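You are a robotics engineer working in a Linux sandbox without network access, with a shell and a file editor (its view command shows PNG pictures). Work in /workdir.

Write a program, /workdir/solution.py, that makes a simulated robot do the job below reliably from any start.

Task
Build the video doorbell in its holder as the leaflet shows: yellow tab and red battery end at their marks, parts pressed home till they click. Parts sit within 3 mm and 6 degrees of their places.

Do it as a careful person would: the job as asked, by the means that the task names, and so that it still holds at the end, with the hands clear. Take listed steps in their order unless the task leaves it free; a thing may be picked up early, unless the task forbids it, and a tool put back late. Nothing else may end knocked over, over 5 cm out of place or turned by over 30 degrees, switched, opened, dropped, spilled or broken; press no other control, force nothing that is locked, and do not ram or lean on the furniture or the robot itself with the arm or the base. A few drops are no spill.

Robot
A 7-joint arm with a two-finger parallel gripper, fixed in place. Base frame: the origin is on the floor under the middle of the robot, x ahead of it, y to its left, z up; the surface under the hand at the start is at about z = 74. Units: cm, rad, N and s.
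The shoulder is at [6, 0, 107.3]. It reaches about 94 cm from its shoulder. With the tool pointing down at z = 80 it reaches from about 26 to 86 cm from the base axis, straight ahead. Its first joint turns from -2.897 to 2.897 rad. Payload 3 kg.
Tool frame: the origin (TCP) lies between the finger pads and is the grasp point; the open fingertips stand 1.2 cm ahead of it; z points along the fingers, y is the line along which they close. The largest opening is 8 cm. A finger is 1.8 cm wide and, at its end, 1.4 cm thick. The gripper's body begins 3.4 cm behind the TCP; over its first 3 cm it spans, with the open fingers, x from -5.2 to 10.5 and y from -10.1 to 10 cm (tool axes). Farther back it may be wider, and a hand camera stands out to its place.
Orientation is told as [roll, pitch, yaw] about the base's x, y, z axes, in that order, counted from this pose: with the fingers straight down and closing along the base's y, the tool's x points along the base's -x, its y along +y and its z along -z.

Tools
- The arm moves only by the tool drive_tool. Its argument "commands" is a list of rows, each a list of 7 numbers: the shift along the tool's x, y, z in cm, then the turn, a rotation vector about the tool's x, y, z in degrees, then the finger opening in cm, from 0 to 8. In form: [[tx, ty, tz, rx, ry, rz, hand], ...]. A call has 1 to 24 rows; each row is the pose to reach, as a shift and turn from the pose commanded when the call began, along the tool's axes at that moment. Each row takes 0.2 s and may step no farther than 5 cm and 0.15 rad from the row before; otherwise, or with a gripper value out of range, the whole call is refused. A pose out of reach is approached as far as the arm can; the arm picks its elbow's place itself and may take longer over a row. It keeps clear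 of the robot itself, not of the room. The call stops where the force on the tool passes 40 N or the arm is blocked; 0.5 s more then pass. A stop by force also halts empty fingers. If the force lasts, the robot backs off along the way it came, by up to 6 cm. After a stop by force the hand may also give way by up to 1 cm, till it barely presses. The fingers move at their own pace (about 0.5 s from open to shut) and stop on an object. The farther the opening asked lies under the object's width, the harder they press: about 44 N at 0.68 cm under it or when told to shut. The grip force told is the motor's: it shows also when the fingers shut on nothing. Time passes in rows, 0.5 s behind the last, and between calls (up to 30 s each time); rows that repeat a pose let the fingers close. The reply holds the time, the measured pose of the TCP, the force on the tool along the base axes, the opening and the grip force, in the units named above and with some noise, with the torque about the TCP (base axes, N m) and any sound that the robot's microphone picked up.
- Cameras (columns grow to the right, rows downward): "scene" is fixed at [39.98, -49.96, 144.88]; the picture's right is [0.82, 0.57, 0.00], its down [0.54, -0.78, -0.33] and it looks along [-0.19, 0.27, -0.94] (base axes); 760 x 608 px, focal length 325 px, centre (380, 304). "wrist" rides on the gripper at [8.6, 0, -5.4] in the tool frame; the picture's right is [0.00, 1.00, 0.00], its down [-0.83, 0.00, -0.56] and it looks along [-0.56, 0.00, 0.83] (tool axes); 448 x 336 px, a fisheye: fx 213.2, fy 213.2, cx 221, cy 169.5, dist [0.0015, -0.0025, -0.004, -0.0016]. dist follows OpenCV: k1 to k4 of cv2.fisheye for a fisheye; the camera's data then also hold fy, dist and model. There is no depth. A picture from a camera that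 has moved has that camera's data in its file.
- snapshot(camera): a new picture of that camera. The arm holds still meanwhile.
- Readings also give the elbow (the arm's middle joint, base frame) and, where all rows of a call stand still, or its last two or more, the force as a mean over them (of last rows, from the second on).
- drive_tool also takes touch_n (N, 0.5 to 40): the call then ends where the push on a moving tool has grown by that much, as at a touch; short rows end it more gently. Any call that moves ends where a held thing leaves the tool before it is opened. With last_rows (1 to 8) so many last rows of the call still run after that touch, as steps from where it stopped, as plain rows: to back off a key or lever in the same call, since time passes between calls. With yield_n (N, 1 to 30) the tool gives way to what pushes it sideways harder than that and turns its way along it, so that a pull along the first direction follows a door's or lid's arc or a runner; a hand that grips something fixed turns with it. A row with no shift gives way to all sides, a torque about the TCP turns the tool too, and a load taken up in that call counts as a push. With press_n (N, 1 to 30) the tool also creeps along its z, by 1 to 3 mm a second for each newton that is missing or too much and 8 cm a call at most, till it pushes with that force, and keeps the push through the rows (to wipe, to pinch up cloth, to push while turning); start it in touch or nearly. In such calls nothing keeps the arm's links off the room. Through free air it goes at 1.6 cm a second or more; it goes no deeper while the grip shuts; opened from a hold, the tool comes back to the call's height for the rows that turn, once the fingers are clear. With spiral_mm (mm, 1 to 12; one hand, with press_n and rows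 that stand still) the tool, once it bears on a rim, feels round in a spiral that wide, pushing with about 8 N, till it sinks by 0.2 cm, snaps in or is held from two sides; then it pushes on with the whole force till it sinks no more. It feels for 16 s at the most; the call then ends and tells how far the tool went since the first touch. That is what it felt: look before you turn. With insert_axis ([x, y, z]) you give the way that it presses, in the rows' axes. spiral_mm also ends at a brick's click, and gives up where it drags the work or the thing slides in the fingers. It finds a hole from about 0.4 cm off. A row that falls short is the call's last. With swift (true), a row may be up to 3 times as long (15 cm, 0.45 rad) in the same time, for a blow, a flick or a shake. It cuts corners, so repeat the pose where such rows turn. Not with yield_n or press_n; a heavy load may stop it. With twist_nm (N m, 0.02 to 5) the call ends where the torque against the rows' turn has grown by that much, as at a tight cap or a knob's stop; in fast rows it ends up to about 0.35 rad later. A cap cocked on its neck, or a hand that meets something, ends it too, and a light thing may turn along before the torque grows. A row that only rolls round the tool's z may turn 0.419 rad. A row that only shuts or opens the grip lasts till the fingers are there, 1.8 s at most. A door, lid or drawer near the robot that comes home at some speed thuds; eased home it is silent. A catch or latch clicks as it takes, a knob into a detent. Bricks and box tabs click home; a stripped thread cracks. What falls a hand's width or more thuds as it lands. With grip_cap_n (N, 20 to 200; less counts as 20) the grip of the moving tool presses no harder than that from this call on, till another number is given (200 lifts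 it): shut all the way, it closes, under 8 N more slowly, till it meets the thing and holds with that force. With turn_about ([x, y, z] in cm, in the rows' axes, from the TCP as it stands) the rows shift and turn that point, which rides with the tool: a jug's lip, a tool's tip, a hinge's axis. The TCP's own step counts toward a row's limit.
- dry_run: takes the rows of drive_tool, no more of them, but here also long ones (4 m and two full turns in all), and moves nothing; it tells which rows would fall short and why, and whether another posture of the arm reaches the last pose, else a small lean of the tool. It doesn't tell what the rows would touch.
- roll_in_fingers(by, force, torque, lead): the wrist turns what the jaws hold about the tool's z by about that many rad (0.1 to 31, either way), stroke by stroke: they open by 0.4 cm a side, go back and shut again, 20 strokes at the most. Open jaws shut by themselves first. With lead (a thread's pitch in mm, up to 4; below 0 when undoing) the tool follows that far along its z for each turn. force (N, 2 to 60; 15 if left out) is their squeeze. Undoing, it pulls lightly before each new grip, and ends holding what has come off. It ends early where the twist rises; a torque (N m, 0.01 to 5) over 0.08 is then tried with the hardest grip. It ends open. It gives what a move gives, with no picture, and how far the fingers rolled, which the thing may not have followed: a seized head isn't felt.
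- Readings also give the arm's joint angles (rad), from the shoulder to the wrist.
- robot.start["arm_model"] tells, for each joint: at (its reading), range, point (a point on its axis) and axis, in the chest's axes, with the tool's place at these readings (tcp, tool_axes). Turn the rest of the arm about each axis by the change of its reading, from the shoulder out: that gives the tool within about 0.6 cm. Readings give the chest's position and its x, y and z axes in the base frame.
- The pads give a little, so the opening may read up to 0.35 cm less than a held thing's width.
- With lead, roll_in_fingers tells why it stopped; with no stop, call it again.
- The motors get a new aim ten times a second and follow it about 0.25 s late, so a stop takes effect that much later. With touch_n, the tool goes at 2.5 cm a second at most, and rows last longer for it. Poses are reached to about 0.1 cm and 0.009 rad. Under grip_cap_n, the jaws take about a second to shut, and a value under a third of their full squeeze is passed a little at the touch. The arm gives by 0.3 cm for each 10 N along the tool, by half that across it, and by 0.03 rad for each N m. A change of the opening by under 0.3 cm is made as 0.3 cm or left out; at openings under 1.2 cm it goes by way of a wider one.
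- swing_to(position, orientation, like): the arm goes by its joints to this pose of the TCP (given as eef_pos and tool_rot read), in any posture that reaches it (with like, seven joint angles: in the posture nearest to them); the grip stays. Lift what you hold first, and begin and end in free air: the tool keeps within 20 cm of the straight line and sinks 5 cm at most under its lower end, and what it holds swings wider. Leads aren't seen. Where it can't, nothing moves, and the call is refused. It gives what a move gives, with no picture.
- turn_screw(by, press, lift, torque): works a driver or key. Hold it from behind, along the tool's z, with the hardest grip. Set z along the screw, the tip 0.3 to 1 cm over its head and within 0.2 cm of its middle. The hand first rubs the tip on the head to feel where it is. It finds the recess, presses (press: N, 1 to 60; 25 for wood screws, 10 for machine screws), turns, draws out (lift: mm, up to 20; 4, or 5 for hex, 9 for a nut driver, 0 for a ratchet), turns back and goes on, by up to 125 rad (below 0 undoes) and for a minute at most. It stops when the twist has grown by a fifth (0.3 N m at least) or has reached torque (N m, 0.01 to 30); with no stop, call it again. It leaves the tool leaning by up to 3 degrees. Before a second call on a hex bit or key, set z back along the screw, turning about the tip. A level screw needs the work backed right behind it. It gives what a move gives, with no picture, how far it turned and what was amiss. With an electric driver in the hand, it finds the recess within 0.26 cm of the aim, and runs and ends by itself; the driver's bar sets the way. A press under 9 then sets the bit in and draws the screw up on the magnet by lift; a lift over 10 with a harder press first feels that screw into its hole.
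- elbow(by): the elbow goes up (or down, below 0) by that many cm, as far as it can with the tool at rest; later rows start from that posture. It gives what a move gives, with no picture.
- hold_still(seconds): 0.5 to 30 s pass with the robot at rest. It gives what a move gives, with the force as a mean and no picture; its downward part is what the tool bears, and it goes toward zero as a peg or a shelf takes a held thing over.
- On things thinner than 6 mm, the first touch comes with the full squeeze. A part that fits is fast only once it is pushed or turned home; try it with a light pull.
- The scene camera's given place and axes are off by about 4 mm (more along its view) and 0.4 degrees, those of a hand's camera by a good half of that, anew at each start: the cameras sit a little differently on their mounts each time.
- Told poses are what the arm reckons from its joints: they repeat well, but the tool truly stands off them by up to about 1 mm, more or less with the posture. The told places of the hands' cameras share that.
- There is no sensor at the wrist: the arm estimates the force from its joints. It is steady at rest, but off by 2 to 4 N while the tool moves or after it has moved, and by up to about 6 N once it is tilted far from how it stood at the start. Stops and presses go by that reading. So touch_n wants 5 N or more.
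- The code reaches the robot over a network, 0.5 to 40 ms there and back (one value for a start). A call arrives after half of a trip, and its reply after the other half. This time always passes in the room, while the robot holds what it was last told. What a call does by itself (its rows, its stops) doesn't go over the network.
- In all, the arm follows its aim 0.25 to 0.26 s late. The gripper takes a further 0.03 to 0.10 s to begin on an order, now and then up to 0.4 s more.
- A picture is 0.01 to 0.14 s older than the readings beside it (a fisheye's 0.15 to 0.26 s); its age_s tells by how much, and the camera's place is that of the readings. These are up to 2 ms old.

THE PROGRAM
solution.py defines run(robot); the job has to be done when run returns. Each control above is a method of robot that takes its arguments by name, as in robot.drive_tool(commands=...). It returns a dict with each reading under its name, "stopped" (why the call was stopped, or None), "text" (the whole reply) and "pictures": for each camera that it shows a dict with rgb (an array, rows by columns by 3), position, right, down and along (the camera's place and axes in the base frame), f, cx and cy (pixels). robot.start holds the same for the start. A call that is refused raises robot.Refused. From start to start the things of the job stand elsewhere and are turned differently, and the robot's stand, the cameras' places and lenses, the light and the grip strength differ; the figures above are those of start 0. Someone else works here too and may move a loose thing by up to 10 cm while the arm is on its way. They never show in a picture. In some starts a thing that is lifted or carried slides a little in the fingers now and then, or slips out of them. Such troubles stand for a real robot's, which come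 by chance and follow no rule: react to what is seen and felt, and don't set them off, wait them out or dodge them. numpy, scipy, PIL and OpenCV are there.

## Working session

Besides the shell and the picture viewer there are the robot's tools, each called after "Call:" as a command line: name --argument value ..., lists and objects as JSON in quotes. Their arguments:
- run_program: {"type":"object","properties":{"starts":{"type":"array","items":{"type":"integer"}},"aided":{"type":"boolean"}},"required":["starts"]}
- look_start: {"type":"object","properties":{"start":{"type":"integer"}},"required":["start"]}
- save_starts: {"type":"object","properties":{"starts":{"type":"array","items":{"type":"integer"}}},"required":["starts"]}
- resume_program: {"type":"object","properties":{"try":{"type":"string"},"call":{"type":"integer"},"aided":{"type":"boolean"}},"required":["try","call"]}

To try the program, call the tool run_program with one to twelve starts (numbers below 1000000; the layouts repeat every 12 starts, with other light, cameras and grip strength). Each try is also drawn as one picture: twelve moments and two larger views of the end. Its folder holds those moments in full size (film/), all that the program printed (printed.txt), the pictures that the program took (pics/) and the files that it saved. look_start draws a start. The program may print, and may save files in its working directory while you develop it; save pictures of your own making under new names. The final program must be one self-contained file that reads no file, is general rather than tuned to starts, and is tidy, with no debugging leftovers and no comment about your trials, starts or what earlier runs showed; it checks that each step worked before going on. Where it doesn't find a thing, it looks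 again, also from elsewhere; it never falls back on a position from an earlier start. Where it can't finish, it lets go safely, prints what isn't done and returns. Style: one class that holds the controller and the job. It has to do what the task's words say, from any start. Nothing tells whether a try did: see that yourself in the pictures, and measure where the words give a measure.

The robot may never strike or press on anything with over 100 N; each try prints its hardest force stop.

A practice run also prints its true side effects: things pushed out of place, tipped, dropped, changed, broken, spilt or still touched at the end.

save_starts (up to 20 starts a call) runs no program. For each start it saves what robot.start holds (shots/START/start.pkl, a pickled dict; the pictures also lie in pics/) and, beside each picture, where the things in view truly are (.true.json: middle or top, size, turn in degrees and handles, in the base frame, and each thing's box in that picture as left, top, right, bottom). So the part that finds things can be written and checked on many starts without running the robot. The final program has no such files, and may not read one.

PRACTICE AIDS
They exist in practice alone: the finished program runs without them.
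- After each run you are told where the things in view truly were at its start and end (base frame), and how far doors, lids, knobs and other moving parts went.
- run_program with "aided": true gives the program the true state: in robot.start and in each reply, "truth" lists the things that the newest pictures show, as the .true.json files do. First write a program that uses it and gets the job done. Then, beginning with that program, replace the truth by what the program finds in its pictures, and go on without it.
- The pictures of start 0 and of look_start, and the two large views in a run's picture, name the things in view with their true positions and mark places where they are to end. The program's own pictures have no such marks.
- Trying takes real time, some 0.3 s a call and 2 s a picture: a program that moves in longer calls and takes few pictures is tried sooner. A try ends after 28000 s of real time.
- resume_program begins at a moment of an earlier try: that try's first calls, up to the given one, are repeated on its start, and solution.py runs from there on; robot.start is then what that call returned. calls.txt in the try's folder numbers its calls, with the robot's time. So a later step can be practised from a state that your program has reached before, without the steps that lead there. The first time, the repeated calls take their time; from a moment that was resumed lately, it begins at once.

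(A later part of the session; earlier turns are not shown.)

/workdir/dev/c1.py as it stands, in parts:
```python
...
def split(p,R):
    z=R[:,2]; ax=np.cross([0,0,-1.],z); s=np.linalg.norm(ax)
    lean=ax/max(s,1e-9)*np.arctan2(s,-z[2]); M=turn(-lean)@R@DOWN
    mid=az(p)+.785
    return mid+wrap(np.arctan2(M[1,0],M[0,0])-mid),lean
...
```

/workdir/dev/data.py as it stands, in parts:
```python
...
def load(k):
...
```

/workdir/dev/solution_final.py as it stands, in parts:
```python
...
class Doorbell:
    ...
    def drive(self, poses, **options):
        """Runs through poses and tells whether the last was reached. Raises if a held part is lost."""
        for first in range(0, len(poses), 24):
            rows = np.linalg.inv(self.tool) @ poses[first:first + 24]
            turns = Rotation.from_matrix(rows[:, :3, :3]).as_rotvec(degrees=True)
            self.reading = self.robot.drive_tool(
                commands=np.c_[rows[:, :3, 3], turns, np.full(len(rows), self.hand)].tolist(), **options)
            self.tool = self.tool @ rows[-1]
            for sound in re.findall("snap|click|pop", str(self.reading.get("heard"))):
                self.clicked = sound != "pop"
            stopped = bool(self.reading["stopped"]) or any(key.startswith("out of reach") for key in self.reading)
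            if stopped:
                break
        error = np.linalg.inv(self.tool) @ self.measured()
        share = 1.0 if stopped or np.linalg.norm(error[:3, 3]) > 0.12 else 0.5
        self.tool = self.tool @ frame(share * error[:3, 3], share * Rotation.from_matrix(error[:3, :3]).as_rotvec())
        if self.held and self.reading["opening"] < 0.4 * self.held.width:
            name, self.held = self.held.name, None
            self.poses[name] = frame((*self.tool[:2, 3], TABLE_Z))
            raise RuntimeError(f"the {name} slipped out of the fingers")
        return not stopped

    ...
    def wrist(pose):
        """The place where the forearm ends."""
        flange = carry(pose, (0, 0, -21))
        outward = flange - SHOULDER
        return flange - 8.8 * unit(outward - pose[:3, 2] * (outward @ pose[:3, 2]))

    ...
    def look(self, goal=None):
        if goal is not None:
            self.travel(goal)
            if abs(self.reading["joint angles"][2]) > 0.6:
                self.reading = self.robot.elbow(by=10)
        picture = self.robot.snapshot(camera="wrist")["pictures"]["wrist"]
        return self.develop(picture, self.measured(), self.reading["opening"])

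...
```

Call:
run_program --starts '[2000,2001,2002,2003,2004,2005,2006,2007,2008,2009,2010,2011]'

```text
start 2000: the program ran to its end; ended at 543 s after 290 calls; force stops 0; side effects: none; picture: runs/040_start2000/film.png
truly, at the start (base frame, cm): doorbell board middle [59.4, 23.9, 76.0], turned -9.0 degrees; speaker middle [49.5, 12.6, 74.8], turned 143.0 degrees; light ring middle [47.4, -3.9, 75.2], turned 117.0 degrees; lens seal middle [58.2, -45.3, 74.8], turned -140.0 degrees; doorbell module middle [68.9, 2.4, 75.0], turned 146.0 degrees; battery middle [66.9, 16.5, 75.6], turned -102.0 degrees; bell button middle [50.0, 1.3, 74.9], turned 150.0 degrees; doorbell cover middle [58.4, -25.4, 76.0], turned 154.0 degrees; lens bezel middle [48.7, 7.1, 74.5], turned -21.0 degrees; kit tray middle [64.2, 25.8, 74.8], turned -93.0 degrees; doorbell shell middle [60.8, -2.0, 75.4], turned -90.0 degrees
truly, at the end (base frame, cm): light ring middle [60.9, -6.2, 76.9], turned -164.0 degrees; bell button middle [60.9, -6.2, 77.3], turned -149.0 degrees; doorbell cover middle [60.9, -2.0, 76.9], turned -90.0 degrees; lens bezel middle [60.9, 2.2, 78.4], turned 38.0 degrees; doorbell shell middle [60.9, -2.0, 75.4], turned -90.0 degrees; kit tray middle [64.2, 25.8, 74.8], turned -93.0 degrees; leaflet middle [86.3, -11.0, 87.3], turned -86.0 degrees; kit tray middle [59.9, -25.4, 74.8], turned -90.0 degrees
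The doorbell is built.

start 2001: the program ran to its end; ended at 476 s after 281 calls; force stops 0; side effects: none; picture: runs/040_start2001/film.png
truly, at the start (base frame, cm): doorbell board middle [54.9, 21.2, 76.4], turned -142.0 degrees; speaker middle [66.9, 34.5, 75.6], turned 118.0 degrees; light ring middle [82.7, -19.3, 75.2], turned -83.0 degrees; lens seal middle [51.0, -6.7, 74.8], turned 133.0 degrees; doorbell module middle [49.8, 11.8, 75.0], turned -129.0 degrees; battery middle [63.3, 40.2, 75.6], turned -43.0 degrees; bell button middle [59.5, -7.3, 75.3], turned -70.0 degrees; doorbell cover middle [54.6, -25.2, 76.0], turned -38.0 degrees; lens bezel middle [72.0, 8.6, 74.5], turned -177.0 degrees; kit tray middle [57.2, -24.3, 74.8], turned -71.0 degrees
truly, at the end (base frame, cm): light ring middle [60.7, -1.2, 76.9], turned 7.0 degrees; bell button middle [60.7, -1.2, 77.3], turned -74.0 degrees; doorbell cover middle [60.7, 3.0, 76.9], turned -90.0 degrees; lens bezel middle [60.7, 7.2, 78.4], turned -105.0 degrees; doorbell shell middle [60.7, 3.0, 75.4], turned -90.0 degrees; kit tray middle [63.0, 30.9, 74.8], turned -103.0 degrees; leaflet middle [88.4, 13.7, 87.3], turned -91.0 degrees; kit tray middle [57.2, -24.3, 74.8], turned -71.0 degrees
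The doorbell is built.

start 2002: the program ran to its end; ended at 579 s after 332 calls; force stops 0; side effects: none; picture: runs/040_start2002/film.png
truly, at the start (base frame, cm): doorbell board middle [18.4, 55.1, 75.6], turned 160.0 degrees; speaker middle [39.2, 51.1, 74.8], turned 170.0 degrees; light ring middle [37.8, 41.8, 75.2], turned -76.0 degrees; lens seal middle [46.8, 32.0, 74.8], turned -21.0 degrees; doorbell module middle [51.7, 61.2, 75.0], turned 158.0 degrees; battery middle [24.7, 82.9, 74.8], turned 83.0 degrees; bell button middle [54.9, 47.1, 74.9], turned -171.0 degrees; doorbell cover middle [69.9, 32.9, 76.0], turned -48.0 degrees; lens bezel middle [31.2, 52.8, 75.3], turned -8.0 degrees; kit tray middle [30.6, 62.4, 74.8], turned -45.0 degrees; doorbell shell middle [47.9, 45.1, 75.4], turned -45.0 degrees
truly, at the end (base frame, cm): light ring middle [50.9, 42.1, 76.9], turned -5.0 degrees; bell button middle [50.9, 42.1, 77.3], turned -101.0 degrees; doorbell cover middle [47.9, 45.1, 76.9], turned -45.0 degrees; lens bezel middle [45.0, 48.1, 78.4], turned 59.0 degrees; doorbell shell middle [47.9, 45.1, 75.4], turned -45.0 degrees; kit tray middle [30.6, 62.5, 74.8], turned -45.0 degrees; leaflet middle [72.8, 59.6, 87.3], turned -47.0 degrees; kit tray middle [68.2, 29.5, 74.8], turned -45.0 degrees
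Setback: the speaker is not where it was.
Setback: the fingers did not close on the seal as planned.
The doorbell is built.

start 2003: the program ran to its end; ended at 685 s after 403 calls; force stops 0; side effects: none; picture: runs/040_start2003/film.png
truly, at the start (base frame, cm): doorbell board middle [46.2, 33.7, 74.7], turned 129.0 degrees; speaker middle [63.0, 47.4, 74.8], turned 158.0 degrees; light ring middle [75.7, 27.0, 75.2], turned -69.0 degrees; lens seal middle [64.6, 41.4, 74.8], turned -33.0 degrees; doorbell module middle [55.4, 52.1, 75.0], turned -166.0 degrees; battery middle [33.7, 50.3, 75.6], turned -55.0 degrees; bell button middle [56.1, 28.1, 74.9], turned -119.0 degrees; doorbell cover middle [70.4, 20.6, 76.0], turned 157.0 degrees; lens bezel middle [14.4, 49.6, 74.5], turned 59.0 degrees; kit tray middle [66.8, 19.3, 74.8], turned -43.0 degrees; doorbell shell middle [51.5, 41.6, 75.4], turned -45.0 degrees
truly, at the end (base frame, cm): light ring middle [54.5, 38.5, 76.9], turned 30.0 degrees; bell button middle [54.5, 38.5, 77.3], turned -56.0 degrees; doorbell cover middle [51.5, 41.5, 76.9], turned -45.0 degrees; lens bezel middle [48.5, 44.5, 78.4], turned 172.0 degrees; doorbell shell middle [51.5, 41.5, 75.4], turned -45.0 degrees; kit tray middle [34.2, 59.0, 74.8], turned -45.0 degrees; leaflet middle [72.7, 59.0, 87.3], turned -42.0 degrees; kit tray middle [66.8, 19.3, 74.8], turned -43.0 degrees
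Setback: the fingers did not close on the board as planned.
Setback: the button slid in the fingers.
Setback: the bezel slipped out of the fingers.
The doorbell is built.

start 2004: the program ran to its end; ended at 481 s after 284 calls; force stops 0; side effects: none; picture: runs/040_start2004/film.png
truly, at the start (base frame, cm): doorbell board middle [67.6, -28.5, 76.4], turned 134.0 degrees; speaker middle [55.1, -41.5, 75.6], turned -153.0 degrees; light ring middle [9.6, -70.4, 76.0], turned -91.0 degrees; lens seal middle [35.7, -39.2, 74.8], turned 79.0 degrees; doorbell module middle [26.6, -37.8, 75.0], turned 155.0 degrees; battery middle [27.2, -30.5, 74.8], turned 112.0 degrees; bell button middle [33.2, -57.6, 75.3], turned -71.0 degrees; doorbell cover middle [17.6, -63.1, 76.0], turned -137.0 degrees; lens bezel middle [68.3, -39.5, 74.5], turned -95.0 degrees; kit tray middle [14.2, -61.5, 74.8], turned -134.0 degrees
truly, at the end (base frame, cm): light ring middle [35.1, -51.0, 76.9], turned 20.0 degrees; bell button middle [35.1, -51.0, 77.3], turned 96.0 degrees; doorbell cover middle [38.0, -48.0, 76.9], turned -135.0 degrees; lens bezel middle [41.0, -45.0, 78.4], turned -39.0 degrees; doorbell shell middle [38.0, -48.0, 75.4], turned -135.0 degrees; leaflet middle [55.0, -69.4, 87.3], turned -125.0 degrees; kit tray middle [55.4, -30.6, 74.8], turned -135.0 degrees; kit tray middle [14.2, -61.5, 74.8], turned -134.0 degrees
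The doorbell is built.

start 2005: the program ran to its end; ended at 447 s after 265 calls; force stops 0; side effects: none; picture: runs/040_start2005/film.png
truly, at the start (base frame, cm): doorbell board middle [61.0, 21.8, 75.5], turned 67.0 degrees; speaker middle [59.7, 31.2, 75.6], turned -26.0 degrees; light ring middle [75.7, -21.5, 75.2], turned -11.0 degrees; lens seal middle [57.7, -30.6, 75.6], turned 38.0 degrees; doorbell module middle [48.3, -0.7, 75.0], turned 48.0 degrees; battery middle [42.2, 27.6, 74.8], turned -134.0 degrees; bell button middle [39.5, -6.3, 74.9], turned 95.0 degrees; doorbell cover middle [64.4, -25.3, 76.0], turned -93.0 degrees; lens bezel middle [63.0, 14.9, 75.3], turned -104.0 degrees; doorbell shell middle [60.8, -2.0, 75.4], turned -90.0 degrees; kit tray middle [62.0, 22.3, 74.8], turned -89.0 degrees
truly, at the end (base frame, cm): light ring middle [60.7, -6.3, 76.9], turned 80.0 degrees; bell button middle [60.7, -6.2, 77.3], turned 170.0 degrees; doorbell cover middle [60.8, -2.0, 76.9], turned -90.0 degrees; lens bezel middle [60.8, 2.2, 78.4], turned -52.0 degrees; doorbell shell middle [60.8, -2.0, 75.4], turned -90.0 degrees; leaflet middle [85.7, 9.5, 87.3], turned -88.0 degrees; kit tray middle [60.8, -26.5, 74.8], turned -90.0 degrees; kit tray middle [61.9, 22.2, 74.8], turned -90.0 degrees
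The doorbell is built.

start 2006: the program ran to its end; ended at 652 s after 339 calls; force stops 0; side effects: none; picture: runs/040_start2006/film.png
truly, at the start (base frame, cm): doorbell board middle [60.7, 27.6, 74.7], turned 6.0 degrees; speaker middle [76.4, -3.0, 74.8], turned -131.0 degrees; light ring middle [68.4, -24.9, 75.2], turned 160.0 degrees; lens seal middle [75.5, -8.2, 74.8], turned -121.0 degrees; doorbell module middle [77.7, -20.0, 75.0], turned -105.0 degrees; battery middle [51.8, 10.4, 74.8], turned -19.0 degrees; bell button middle [57.8, -41.7, 75.7], turned 152.0 degrees; doorbell cover middle [54.1, -12.7, 75.2], turned 113.0 degrees; lens bezel middle [38.6, 9.7, 74.5], turned -150.0 degrees; doorbell shell middle [65.8, -12.0, 75.4], turned -90.0 degrees; kit tray middle [52.5, -36.1, 74.8], turned -98.0 degrees
truly, at the end (base frame, cm): light ring middle [65.8, -16.2, 76.9], turned -105.0 degrees; bell button middle [65.8, -16.2, 77.3], turned -110.0 degrees; doorbell cover middle [65.7, -12.0, 76.9], turned -90.0 degrees; lens bezel middle [65.7, -7.8, 78.4], turned -94.0 degrees; doorbell shell middle [65.7, -12.0, 75.4], turned -90.0 degrees; leaflet middle [91.8, -8.3, 87.3], turned -90.0 degrees; kit tray middle [65.8, 12.5, 74.8], turned -90.0 degrees; kit tray middle [52.5, -36.1, 74.8], turned -98.0 degrees
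Setback: the board is not where it was.
The doorbell is built.

start 2007: the program ran to its end; ended at 547 s after 324 calls; force stops 0; side effects: none; picture: runs/040_start2007/film.png
truly, at the start (base frame, cm): doorbell board middle [19.9, 70.0, 76.0], turned -141.0 degrees; speaker middle [38.7, 76.5, 74.8], turned 131.0 degrees; light ring middle [68.2, 20.6, 76.0], turned -154.0 degrees; lens seal middle [43.3, 35.9, 74.8], turned 38.0 degrees; doorbell module middle [37.2, 41.5, 75.0], turned 138.0 degrees; battery middle [55.9, 60.8, 74.8], turned -66.0 degrees; bell button middle [34.0, 44.7, 74.9], turned -133.0 degrees; doorbell cover middle [68.5, 32.5, 76.0], turned -68.0 degrees; lens bezel middle [17.3, 40.0, 74.5], turned -162.0 degrees; doorbell shell middle [44.4, 48.6, 75.4], turned -45.0 degrees; kit tray middle [27.1, 66.0, 74.8], turned -45.0 degrees
truly, at the end (base frame, cm): light ring middle [47.4, 45.7, 76.9], turned -47.0 degrees; bell button middle [47.4, 45.7, 77.3], turned -74.0 degrees; doorbell cover middle [44.4, 48.7, 76.9], turned -45.0 degrees; lens bezel middle [41.4, 51.7, 78.4], turned -112.0 degrees; doorbell shell middle [44.4, 48.7, 75.4], turned -45.0 degrees; leaflet middle [69.9, 65.9, 87.3], turned -46.0 degrees; kit tray middle [27.1, 66.0, 74.8], turned -45.0 degrees; kit tray middle [65.8, 29.9, 74.8], turned -65.0 degrees
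The doorbell is built.

start 2008: the program ran to its end; ended at 623 s after 347 calls; force stops 0; side effects: none; picture: runs/040_start2008/film.png
truly, at the start (base frame, cm): doorbell board middle [72.8, 50.5, 76.4], turned 174.0 degrees; speaker middle [62.2, 18.7, 74.8], turned -48.0 degrees; light ring middle [84.7, -17.1, 75.2], turned -129.0 degrees; lens seal middle [47.7, -20.3, 74.8], turned -66.0 degrees; doorbell module middle [82.8, 13.4, 75.0], turned 44.0 degrees; battery middle [65.0, 34.9, 75.6], turned -96.0 degrees; bell button middle [79.6, 18.0, 74.9], turned 9.0 degrees; doorbell cover middle [74.2, -11.8, 76.0], turned -93.0 degrees; lens bezel middle [60.3, 23.6, 74.5], turned 168.0 degrees; doorbell shell middle [70.8, 13.0, 75.4], turned -90.0 degrees; kit tray middle [64.6, 40.7, 74.8], turned -89.0 degrees
truly, at the end (base frame, cm): light ring middle [70.8, 8.7, 76.9], turned -61.0 degrees; bell button middle [70.8, 8.8, 77.3], turned 66.0 degrees; doorbell cover middle [70.8, 13.0, 76.9], turned -90.0 degrees; lens bezel middle [70.8, 17.2, 78.4], turned -75.0 degrees; doorbell shell middle [70.8, 13.0, 75.4], turned -90.0 degrees; leaflet middle [99.2, 10.2, 87.3], turned -87.0 degrees; kit tray middle [70.5, -13.0, 74.8], turned -90.0 degrees; kit tray middle [64.6, 40.7, 74.8], turned -89.0 degrees
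Setback: the bezel did not go home.
The doorbell is built.

start 2009: the program ran to its end; ended at 515 s after 301 calls; force stops 0; side effects: none; picture: runs/040_start2009/film.png
truly, at the start (base frame, cm): doorbell board middle [68.5, 9.5, 76.4], turned -96.0 degrees; speaker middle [45.7, 25.9, 74.8], turned 47.0 degrees; light ring middle [36.0, -31.0, 75.2], turned 8.0 degrees; lens seal middle [42.8, -26.4, 74.8], turned 163.0 degrees; doorbell module middle [48.3, -10.1, 75.0], turned 129.0 degrees; battery middle [59.7, 30.6, 75.6], turned 6.0 degrees; bell button middle [46.7, -4.2, 74.9], turned -20.0 degrees; doorbell cover middle [65.4, -31.8, 76.0], turned -95.0 degrees; lens bezel middle [60.0, 21.6, 75.3], turned 5.0 degrees; kit tray middle [61.8, -32.9, 74.8], turned -92.0 degrees
truly, at the end (base frame, cm): light ring middle [60.8, -11.3, 76.9], turned 120.0 degrees; bell button middle [60.8, -11.3, 77.3], turned 49.0 degrees; doorbell cover middle [60.8, -7.0, 76.9], turned -90.0 degrees; lens bezel middle [60.8, -2.8, 78.4], turned 60.0 degrees; doorbell shell middle [60.8, -7.0, 75.4], turned -90.0 degrees; leaflet middle [85.6, -1.1, 87.3], turned -86.0 degrees; kit tray middle [62.0, 21.0, 74.8], turned -94.0 degrees; kit tray middle [61.8, -32.9, 74.8], turned -92.0 degrees
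The doorbell is built.

start 2010: the program ran to its end; ended at 468 s after 280 calls; force stops 0; side effects: none; picture: runs/040_start2010/film.png
truly, at the start (base frame, cm): doorbell board middle [49.6, 53.0, 75.2], turned -13.0 degrees; speaker middle [22.1, 47.5, 74.8], turned 33.0 degrees; light ring middle [64.9, 3.6, 75.2], turned 142.0 degrees; lens seal middle [61.4, 49.0, 74.8], turned -149.0 degrees; doorbell module middle [34.3, 63.2, 75.8], turned 162.0 degrees; battery middle [21.1, 70.1, 75.6], turned 67.0 degrees; bell button middle [74.5, 25.4, 75.7], turned 150.0 degrees; doorbell cover middle [63.7, 23.0, 76.0], turned 120.0 degrees; lens bezel middle [40.7, 35.7, 74.5], turned 140.0 degrees; kit tray middle [27.4, 66.2, 74.8], turned -43.0 degrees
truly, at the end (base frame, cm): light ring middle [50.9, 42.1, 76.9], turned -115.0 degrees; bell button middle [50.9, 42.1, 77.3], turned -115.0 degrees; doorbell cover middle [48.0, 45.1, 76.9], turned -45.0 degrees; lens bezel middle [45.0, 48.1, 78.4], turned -143.0 degrees; doorbell shell middle [48.0, 45.1, 75.4], turned -45.0 degrees; leaflet middle [62.3, 68.4, 87.3], turned -48.0 degrees; kit tray middle [63.6, 27.5, 74.8], turned -48.0 degrees; kit tray middle [27.4, 66.2, 74.8], turned -43.0 degrees
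The doorbell is built.

start 2011: the program ran to its end; ended at 439 s after 264 calls; force stops 0; side effects: none; picture: runs/040_start2011/film.png
truly, at the start (base frame, cm): doorbell board middle [21.8, 48.4, 76.4], turned 81.0 degrees; speaker middle [49.7, 57.4, 74.8], turned 119.0 degrees; light ring middle [76.5, 20.6, 76.0], turned 90.0 degrees; lens seal middle [36.5, 34.5, 74.8], turned -52.0 degrees; doorbell module middle [53.6, 51.1, 75.0], turned 57.0 degrees; battery middle [11.3, 65.4, 74.8], turned 116.0 degrees; bell button middle [40.8, 39.7, 74.9], turned -153.0 degrees; doorbell cover middle [61.3, 18.6, 76.0], turned 156.0 degrees; lens bezel middle [41.3, 66.3, 74.5], turned 179.0 degrees; kit tray middle [67.0, 22.7, 74.8], turned -15.0 degrees; doorbell shell middle [47.9, 45.1, 75.4], turned -45.0 degrees
truly, at the end (base frame, cm): light ring middle [50.9, 42.1, 76.9], turned -160.0 degrees; bell button middle [50.9, 42.1, 77.3], turned -98.0 degrees; doorbell cover middle [48.0, 45.1, 76.9], turned -45.0 degrees; lens bezel middle [45.0, 48.1, 78.4], turned -120.0 degrees; doorbell shell middle [48.0, 45.1, 75.4], turned -45.0 degrees; leaflet middle [64.4, 68.5, 87.3], turned -44.0 degrees; kit tray middle [27.6, 56.8, 74.8], turned -49.0 degrees; kit tray middle [67.0, 22.7, 74.8], turned -15.0 degrees
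The doorbell is built.
```

```bash
cd /workdir/runs; ls 040_start2000/pics | head -6; ls 040_start2000/pics | wc -l; cat 040_start2000/pics/$(ls 040_start2000/pics | grep json | sed -n 20p); echo; ls 040_start2000
cat > /workdir/dev/inner.py <<'E'
import sys,glob,json,numpy as np,cv2
H={8:(60.8,-2,-90),9:(60.8,3,-90),10:(47.9,45.1,-45),11:(51.5,41.6,-45),0:(38.1,-48,-135),1:(60.8,-2,-90),2:(65.8,-12,-90),3:(44.4,48.6,-45),4:(70.8,13,-90),5:(60.8,-7,-90),6:(47.9,45.1,-45),7:(47.9,45.1,-45)}
def proj(c,P):
    d=P-np.array(c['position']); x,y,z=(d@np.array(c[k]) for k in('right','down','along'))
    r=np.hypot(x,y)+1e-9; t=np.arctan2(r,z); td=t*np.polyval([*c['dist'][::-1],1],t*t)
    return np.float32(np.dstack([c['cx']+c['f']*td*x/r,c['cy']+c['fy']*td*y/r]))
tiles=[]
for d in sorted(glob.glob(f'/workdir/runs/{sys.argv[1]}_start*')):
    n=int(d.split('start')[1]); x,y,a=H[n%12]; a=np.radians(a)
    u,v=np.meshgrid(np.linspace(-8.5,8.5,425),np.linspace(4.5,-4.5,225))
    P=np.dstack([x+u*np.cos(a)-v*np.sin(a),y+u*np.sin(a)+v*np.cos(a),0*u+77.2]); last=None
    for f in sorted(glob.glob(d+'/pics/*wrist.png')):
        c=json.load(open(f[:-4]+'.json')); p=np.array(c['position'])
        if np.hypot(p[0]-x,p[1]-y)>16 or not 88<p[2]<92: continue
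        im=cv2.remap(cv2.imread(f),proj(c,P),None,cv2.INTER_CUBIC); b,g,r=im[110:140,180:215].reshape(-1,3).mean(0)
        if b>1.5*r: last=(f,im)
    im=last[1]; cv2.putText(im,f'{n} {last[0].split("/")[-1][:3]}',(4,16),0,.5,(255,255,255),1); tiles.append(im)
while len(tiles)%3: tiles.append(0*tiles[0])
cv2.imwrite('/workdir/v/a.png',np.vstack([np.hstack(tiles[i:i+3]) for i in range(0,len(tiles),3)]))
E
python /workdir/dev/inner.py 040
```

```text
000_scene.json
000_scene.png
000_wrist.json
000_wrist.png
001_wrist.json
001_wrist.png
188
{"position": [61.26, -7.72, 94.4], "right": [-1.0, 0.0008, -0.0015], "down": [-0.0002, 0.8267, 0.5625], "along": [0.0017, 0.5625, -0.8267], "f": 213.2, "cx": 221.0, "cy": 169.5, "fy": 213.2, "dist": [0.0015, -0.0025, -0.004, -0.0016], "model": "fisheye", "age_s": 0.191}
calls.txt
film
film.png
pics
printed.txt
solution.py
```

View /workdir/v/a.png

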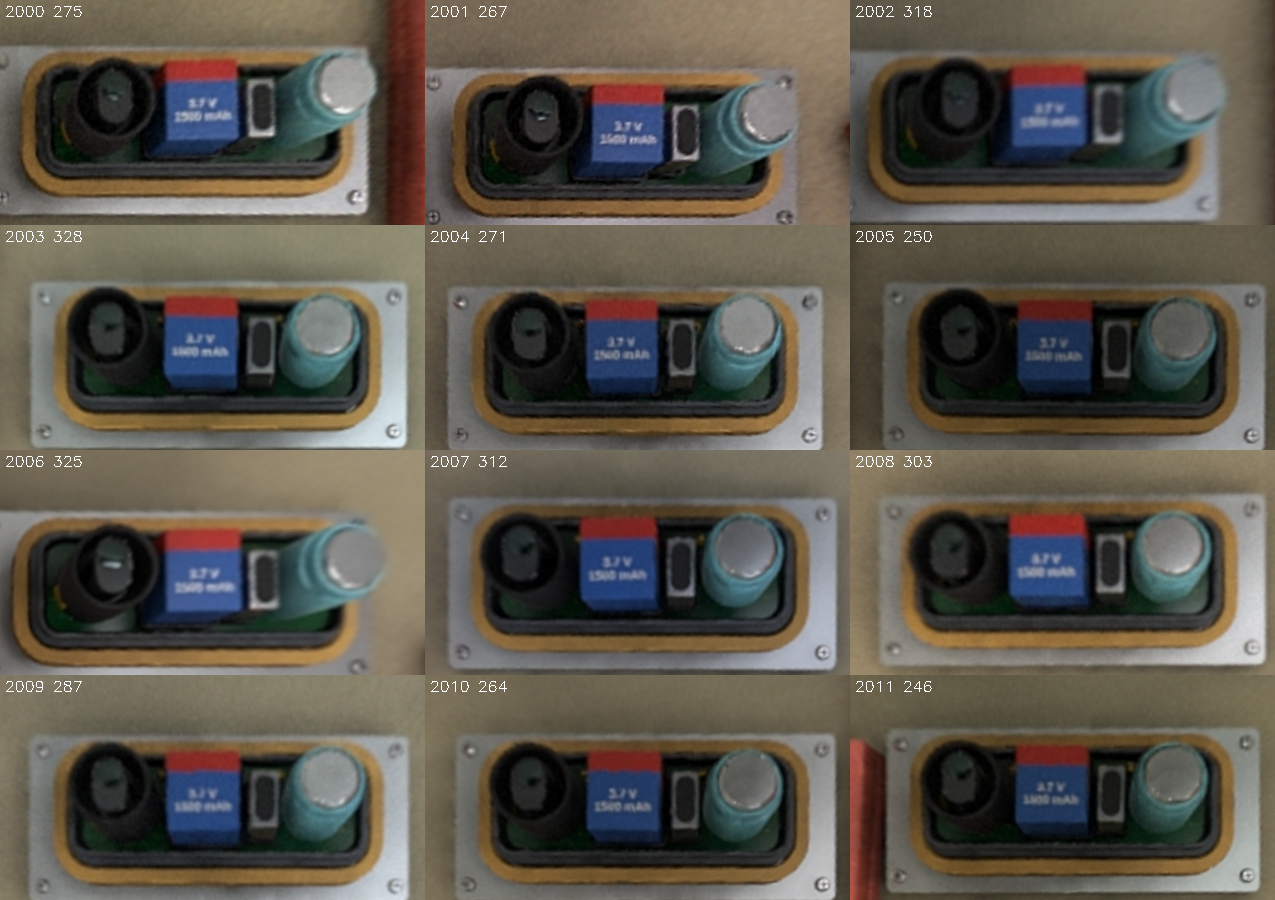

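```bash
cd /workdir/dev; python - <<'E'
s=open('inner.py').read()
s=s.replace("        if b>1.5*r: last=(f,im)\n","        if b>1.5*r: break\n        last=(f,im)\n").replace('77.2','76.3')
open('inner2.py','w').write(s)
E
python inner2.py 040; cp ../v/a.png ../v/b.png; tail -62 ../runs/040_start2008/calls.txt | tr '\n' ';' | sed 's/drive_tool/d/g; s/snapshot/S/g'; python - <<'E'
import glob,cv2,numpy as np
fs=sorted(glob.glob('/workdir/runs/040_start2008/pics/*wrist.png')+glob.glob('/workdir/runs/040_start2008/film/*wrist*'))
fs=[f for f in fs if '/pics/' in f][-20:]
T=[]
for f in fs:
    im=cv2.resize(cv2.imread(f),(300,225)); cv2.putText(im,f.split('/')[-1][:3],(4,16),0,.5,(255,255,255),1); T.append(im)
cv2.imwrite('/workdir/v/a.png',np.vstack([np.hstack(T[i:i+5]) for i in range(0,20,5)]))
E
```

```text
286 531.9 s d;287 533.0 s d;288 536.4 s d;289 536.4 s S;290 538.1 s d;291 538.2 s S;292 540.2 s d;293 540.2 s S;294 542.0 s d;295 542.0 s S;296 544.7 s d;297 544.7 s S;298 546.1 s d;299 548.0 s d;300 550.1 s d;301 550.2 s S;302 551.7 s d;303 554.0 s d;304 554.1 s S;305 555.2 s d;306 556.4 s d;307 559.0 s d;308 561.9 s d;309 563.0 s d;310 564.8 s d;311 565.9 s d;312 567.0 s d;313 569.9 s d;314 572.8 s d;315 573.9 s d;316 575.6 s d;317 577.8 s d;318 578.9 s d;319 581.9 s d;320 583.4 s d;321 584.7 s d;322 586.0 s d;323 589.6 s d;324 589.6 s S;325 591.3 s d;326 591.4 s S;327 594.0 s d;328 594.0 s S;329 595.4 s d;330 597.3 s d;331 599.5 s d;332 599.5 s S;333 601.0 s d;334 603.8 s d;335 603.8 s S;336 605.0 s d;337 606.1 s d;338 608.6 s d;339 611.6 s d;340 612.7 s d;341 615.0 s d;342 616.4 s d;343 619.7 s d;344 619.7 s S;345 621.5 s d;346 621.5 s S;347 623.1 s d;
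```

View /workdir/v/b.png

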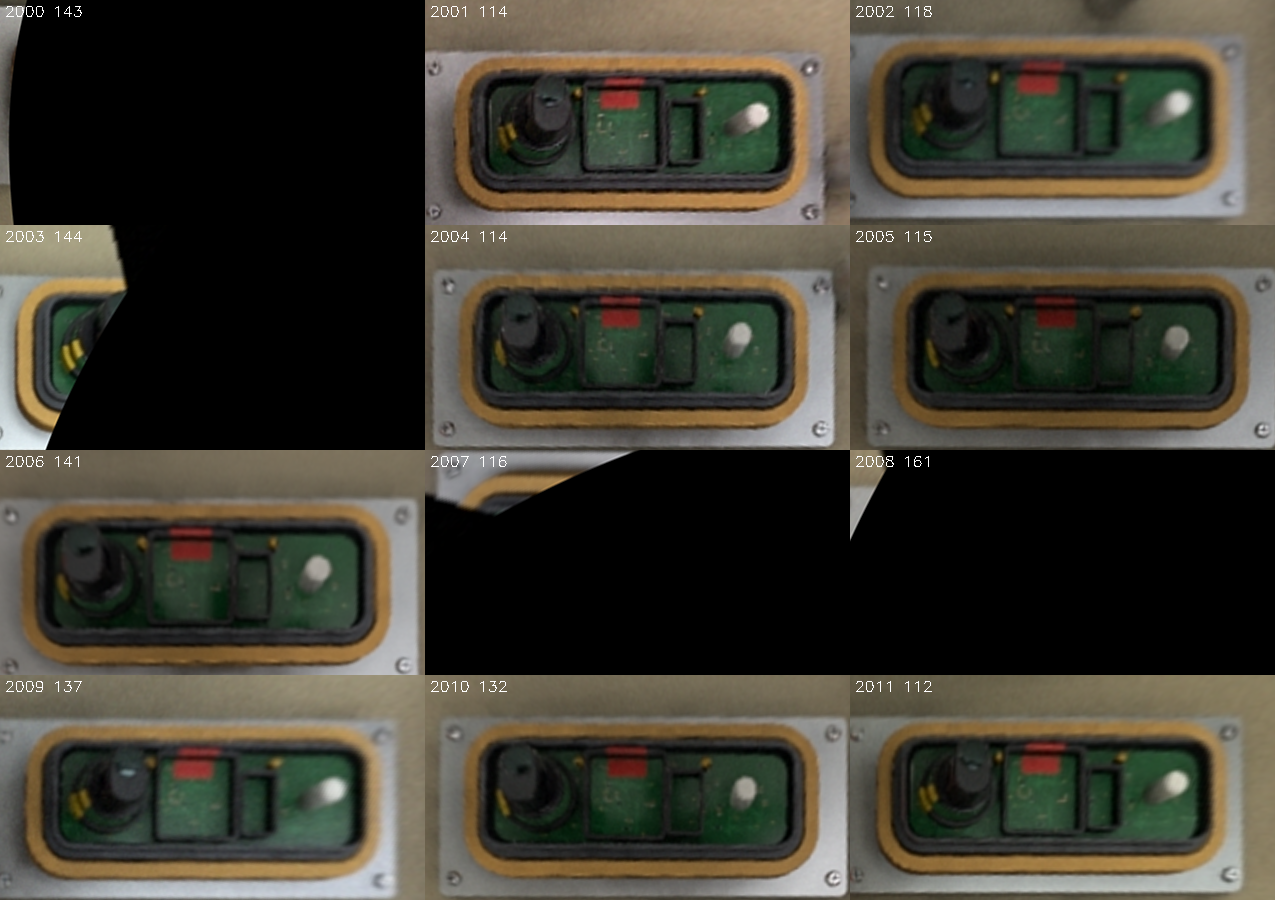

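View /workdir/v/a.png

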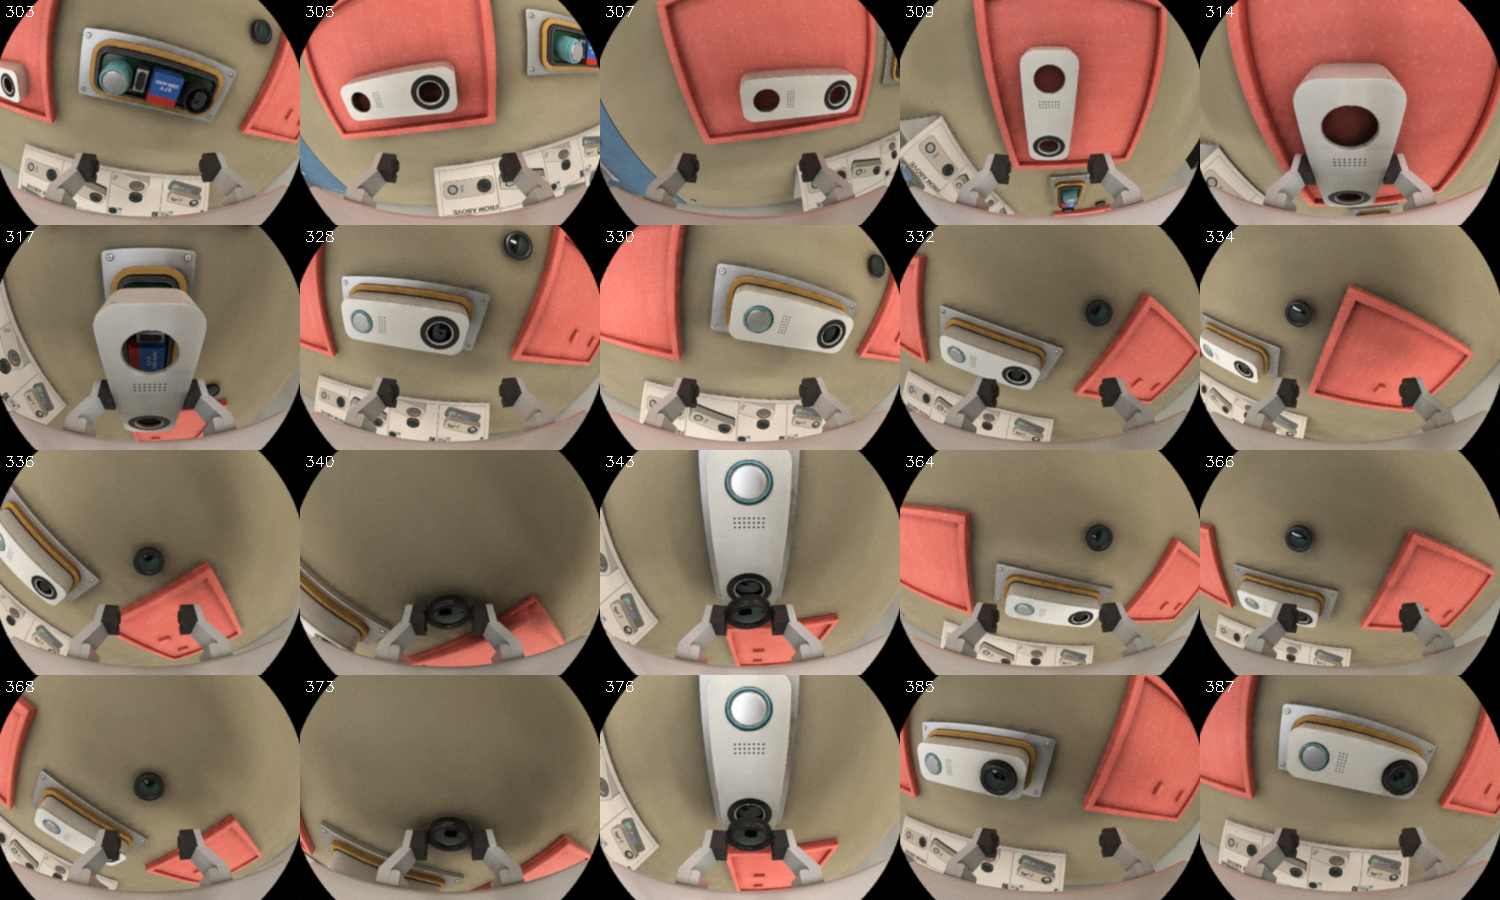

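```bash
cd /workdir/dev; sed -i 's/        if b>1.5\*r: break/        if (im.max(2)<8).mean()>.01: continue\n        if b>1.5*r: break/' inner2.py; python inner2.py 040; python -c "
import cv2; im=cv2.imread('/workdir/v/a.png'); cv2.imwrite('/workdir/v/a.png',im[450:675])"; md5sum ../solution.py
```

```text
49bf1d8b28b4b0b874f31df97efd3d96  ../solution.py
```

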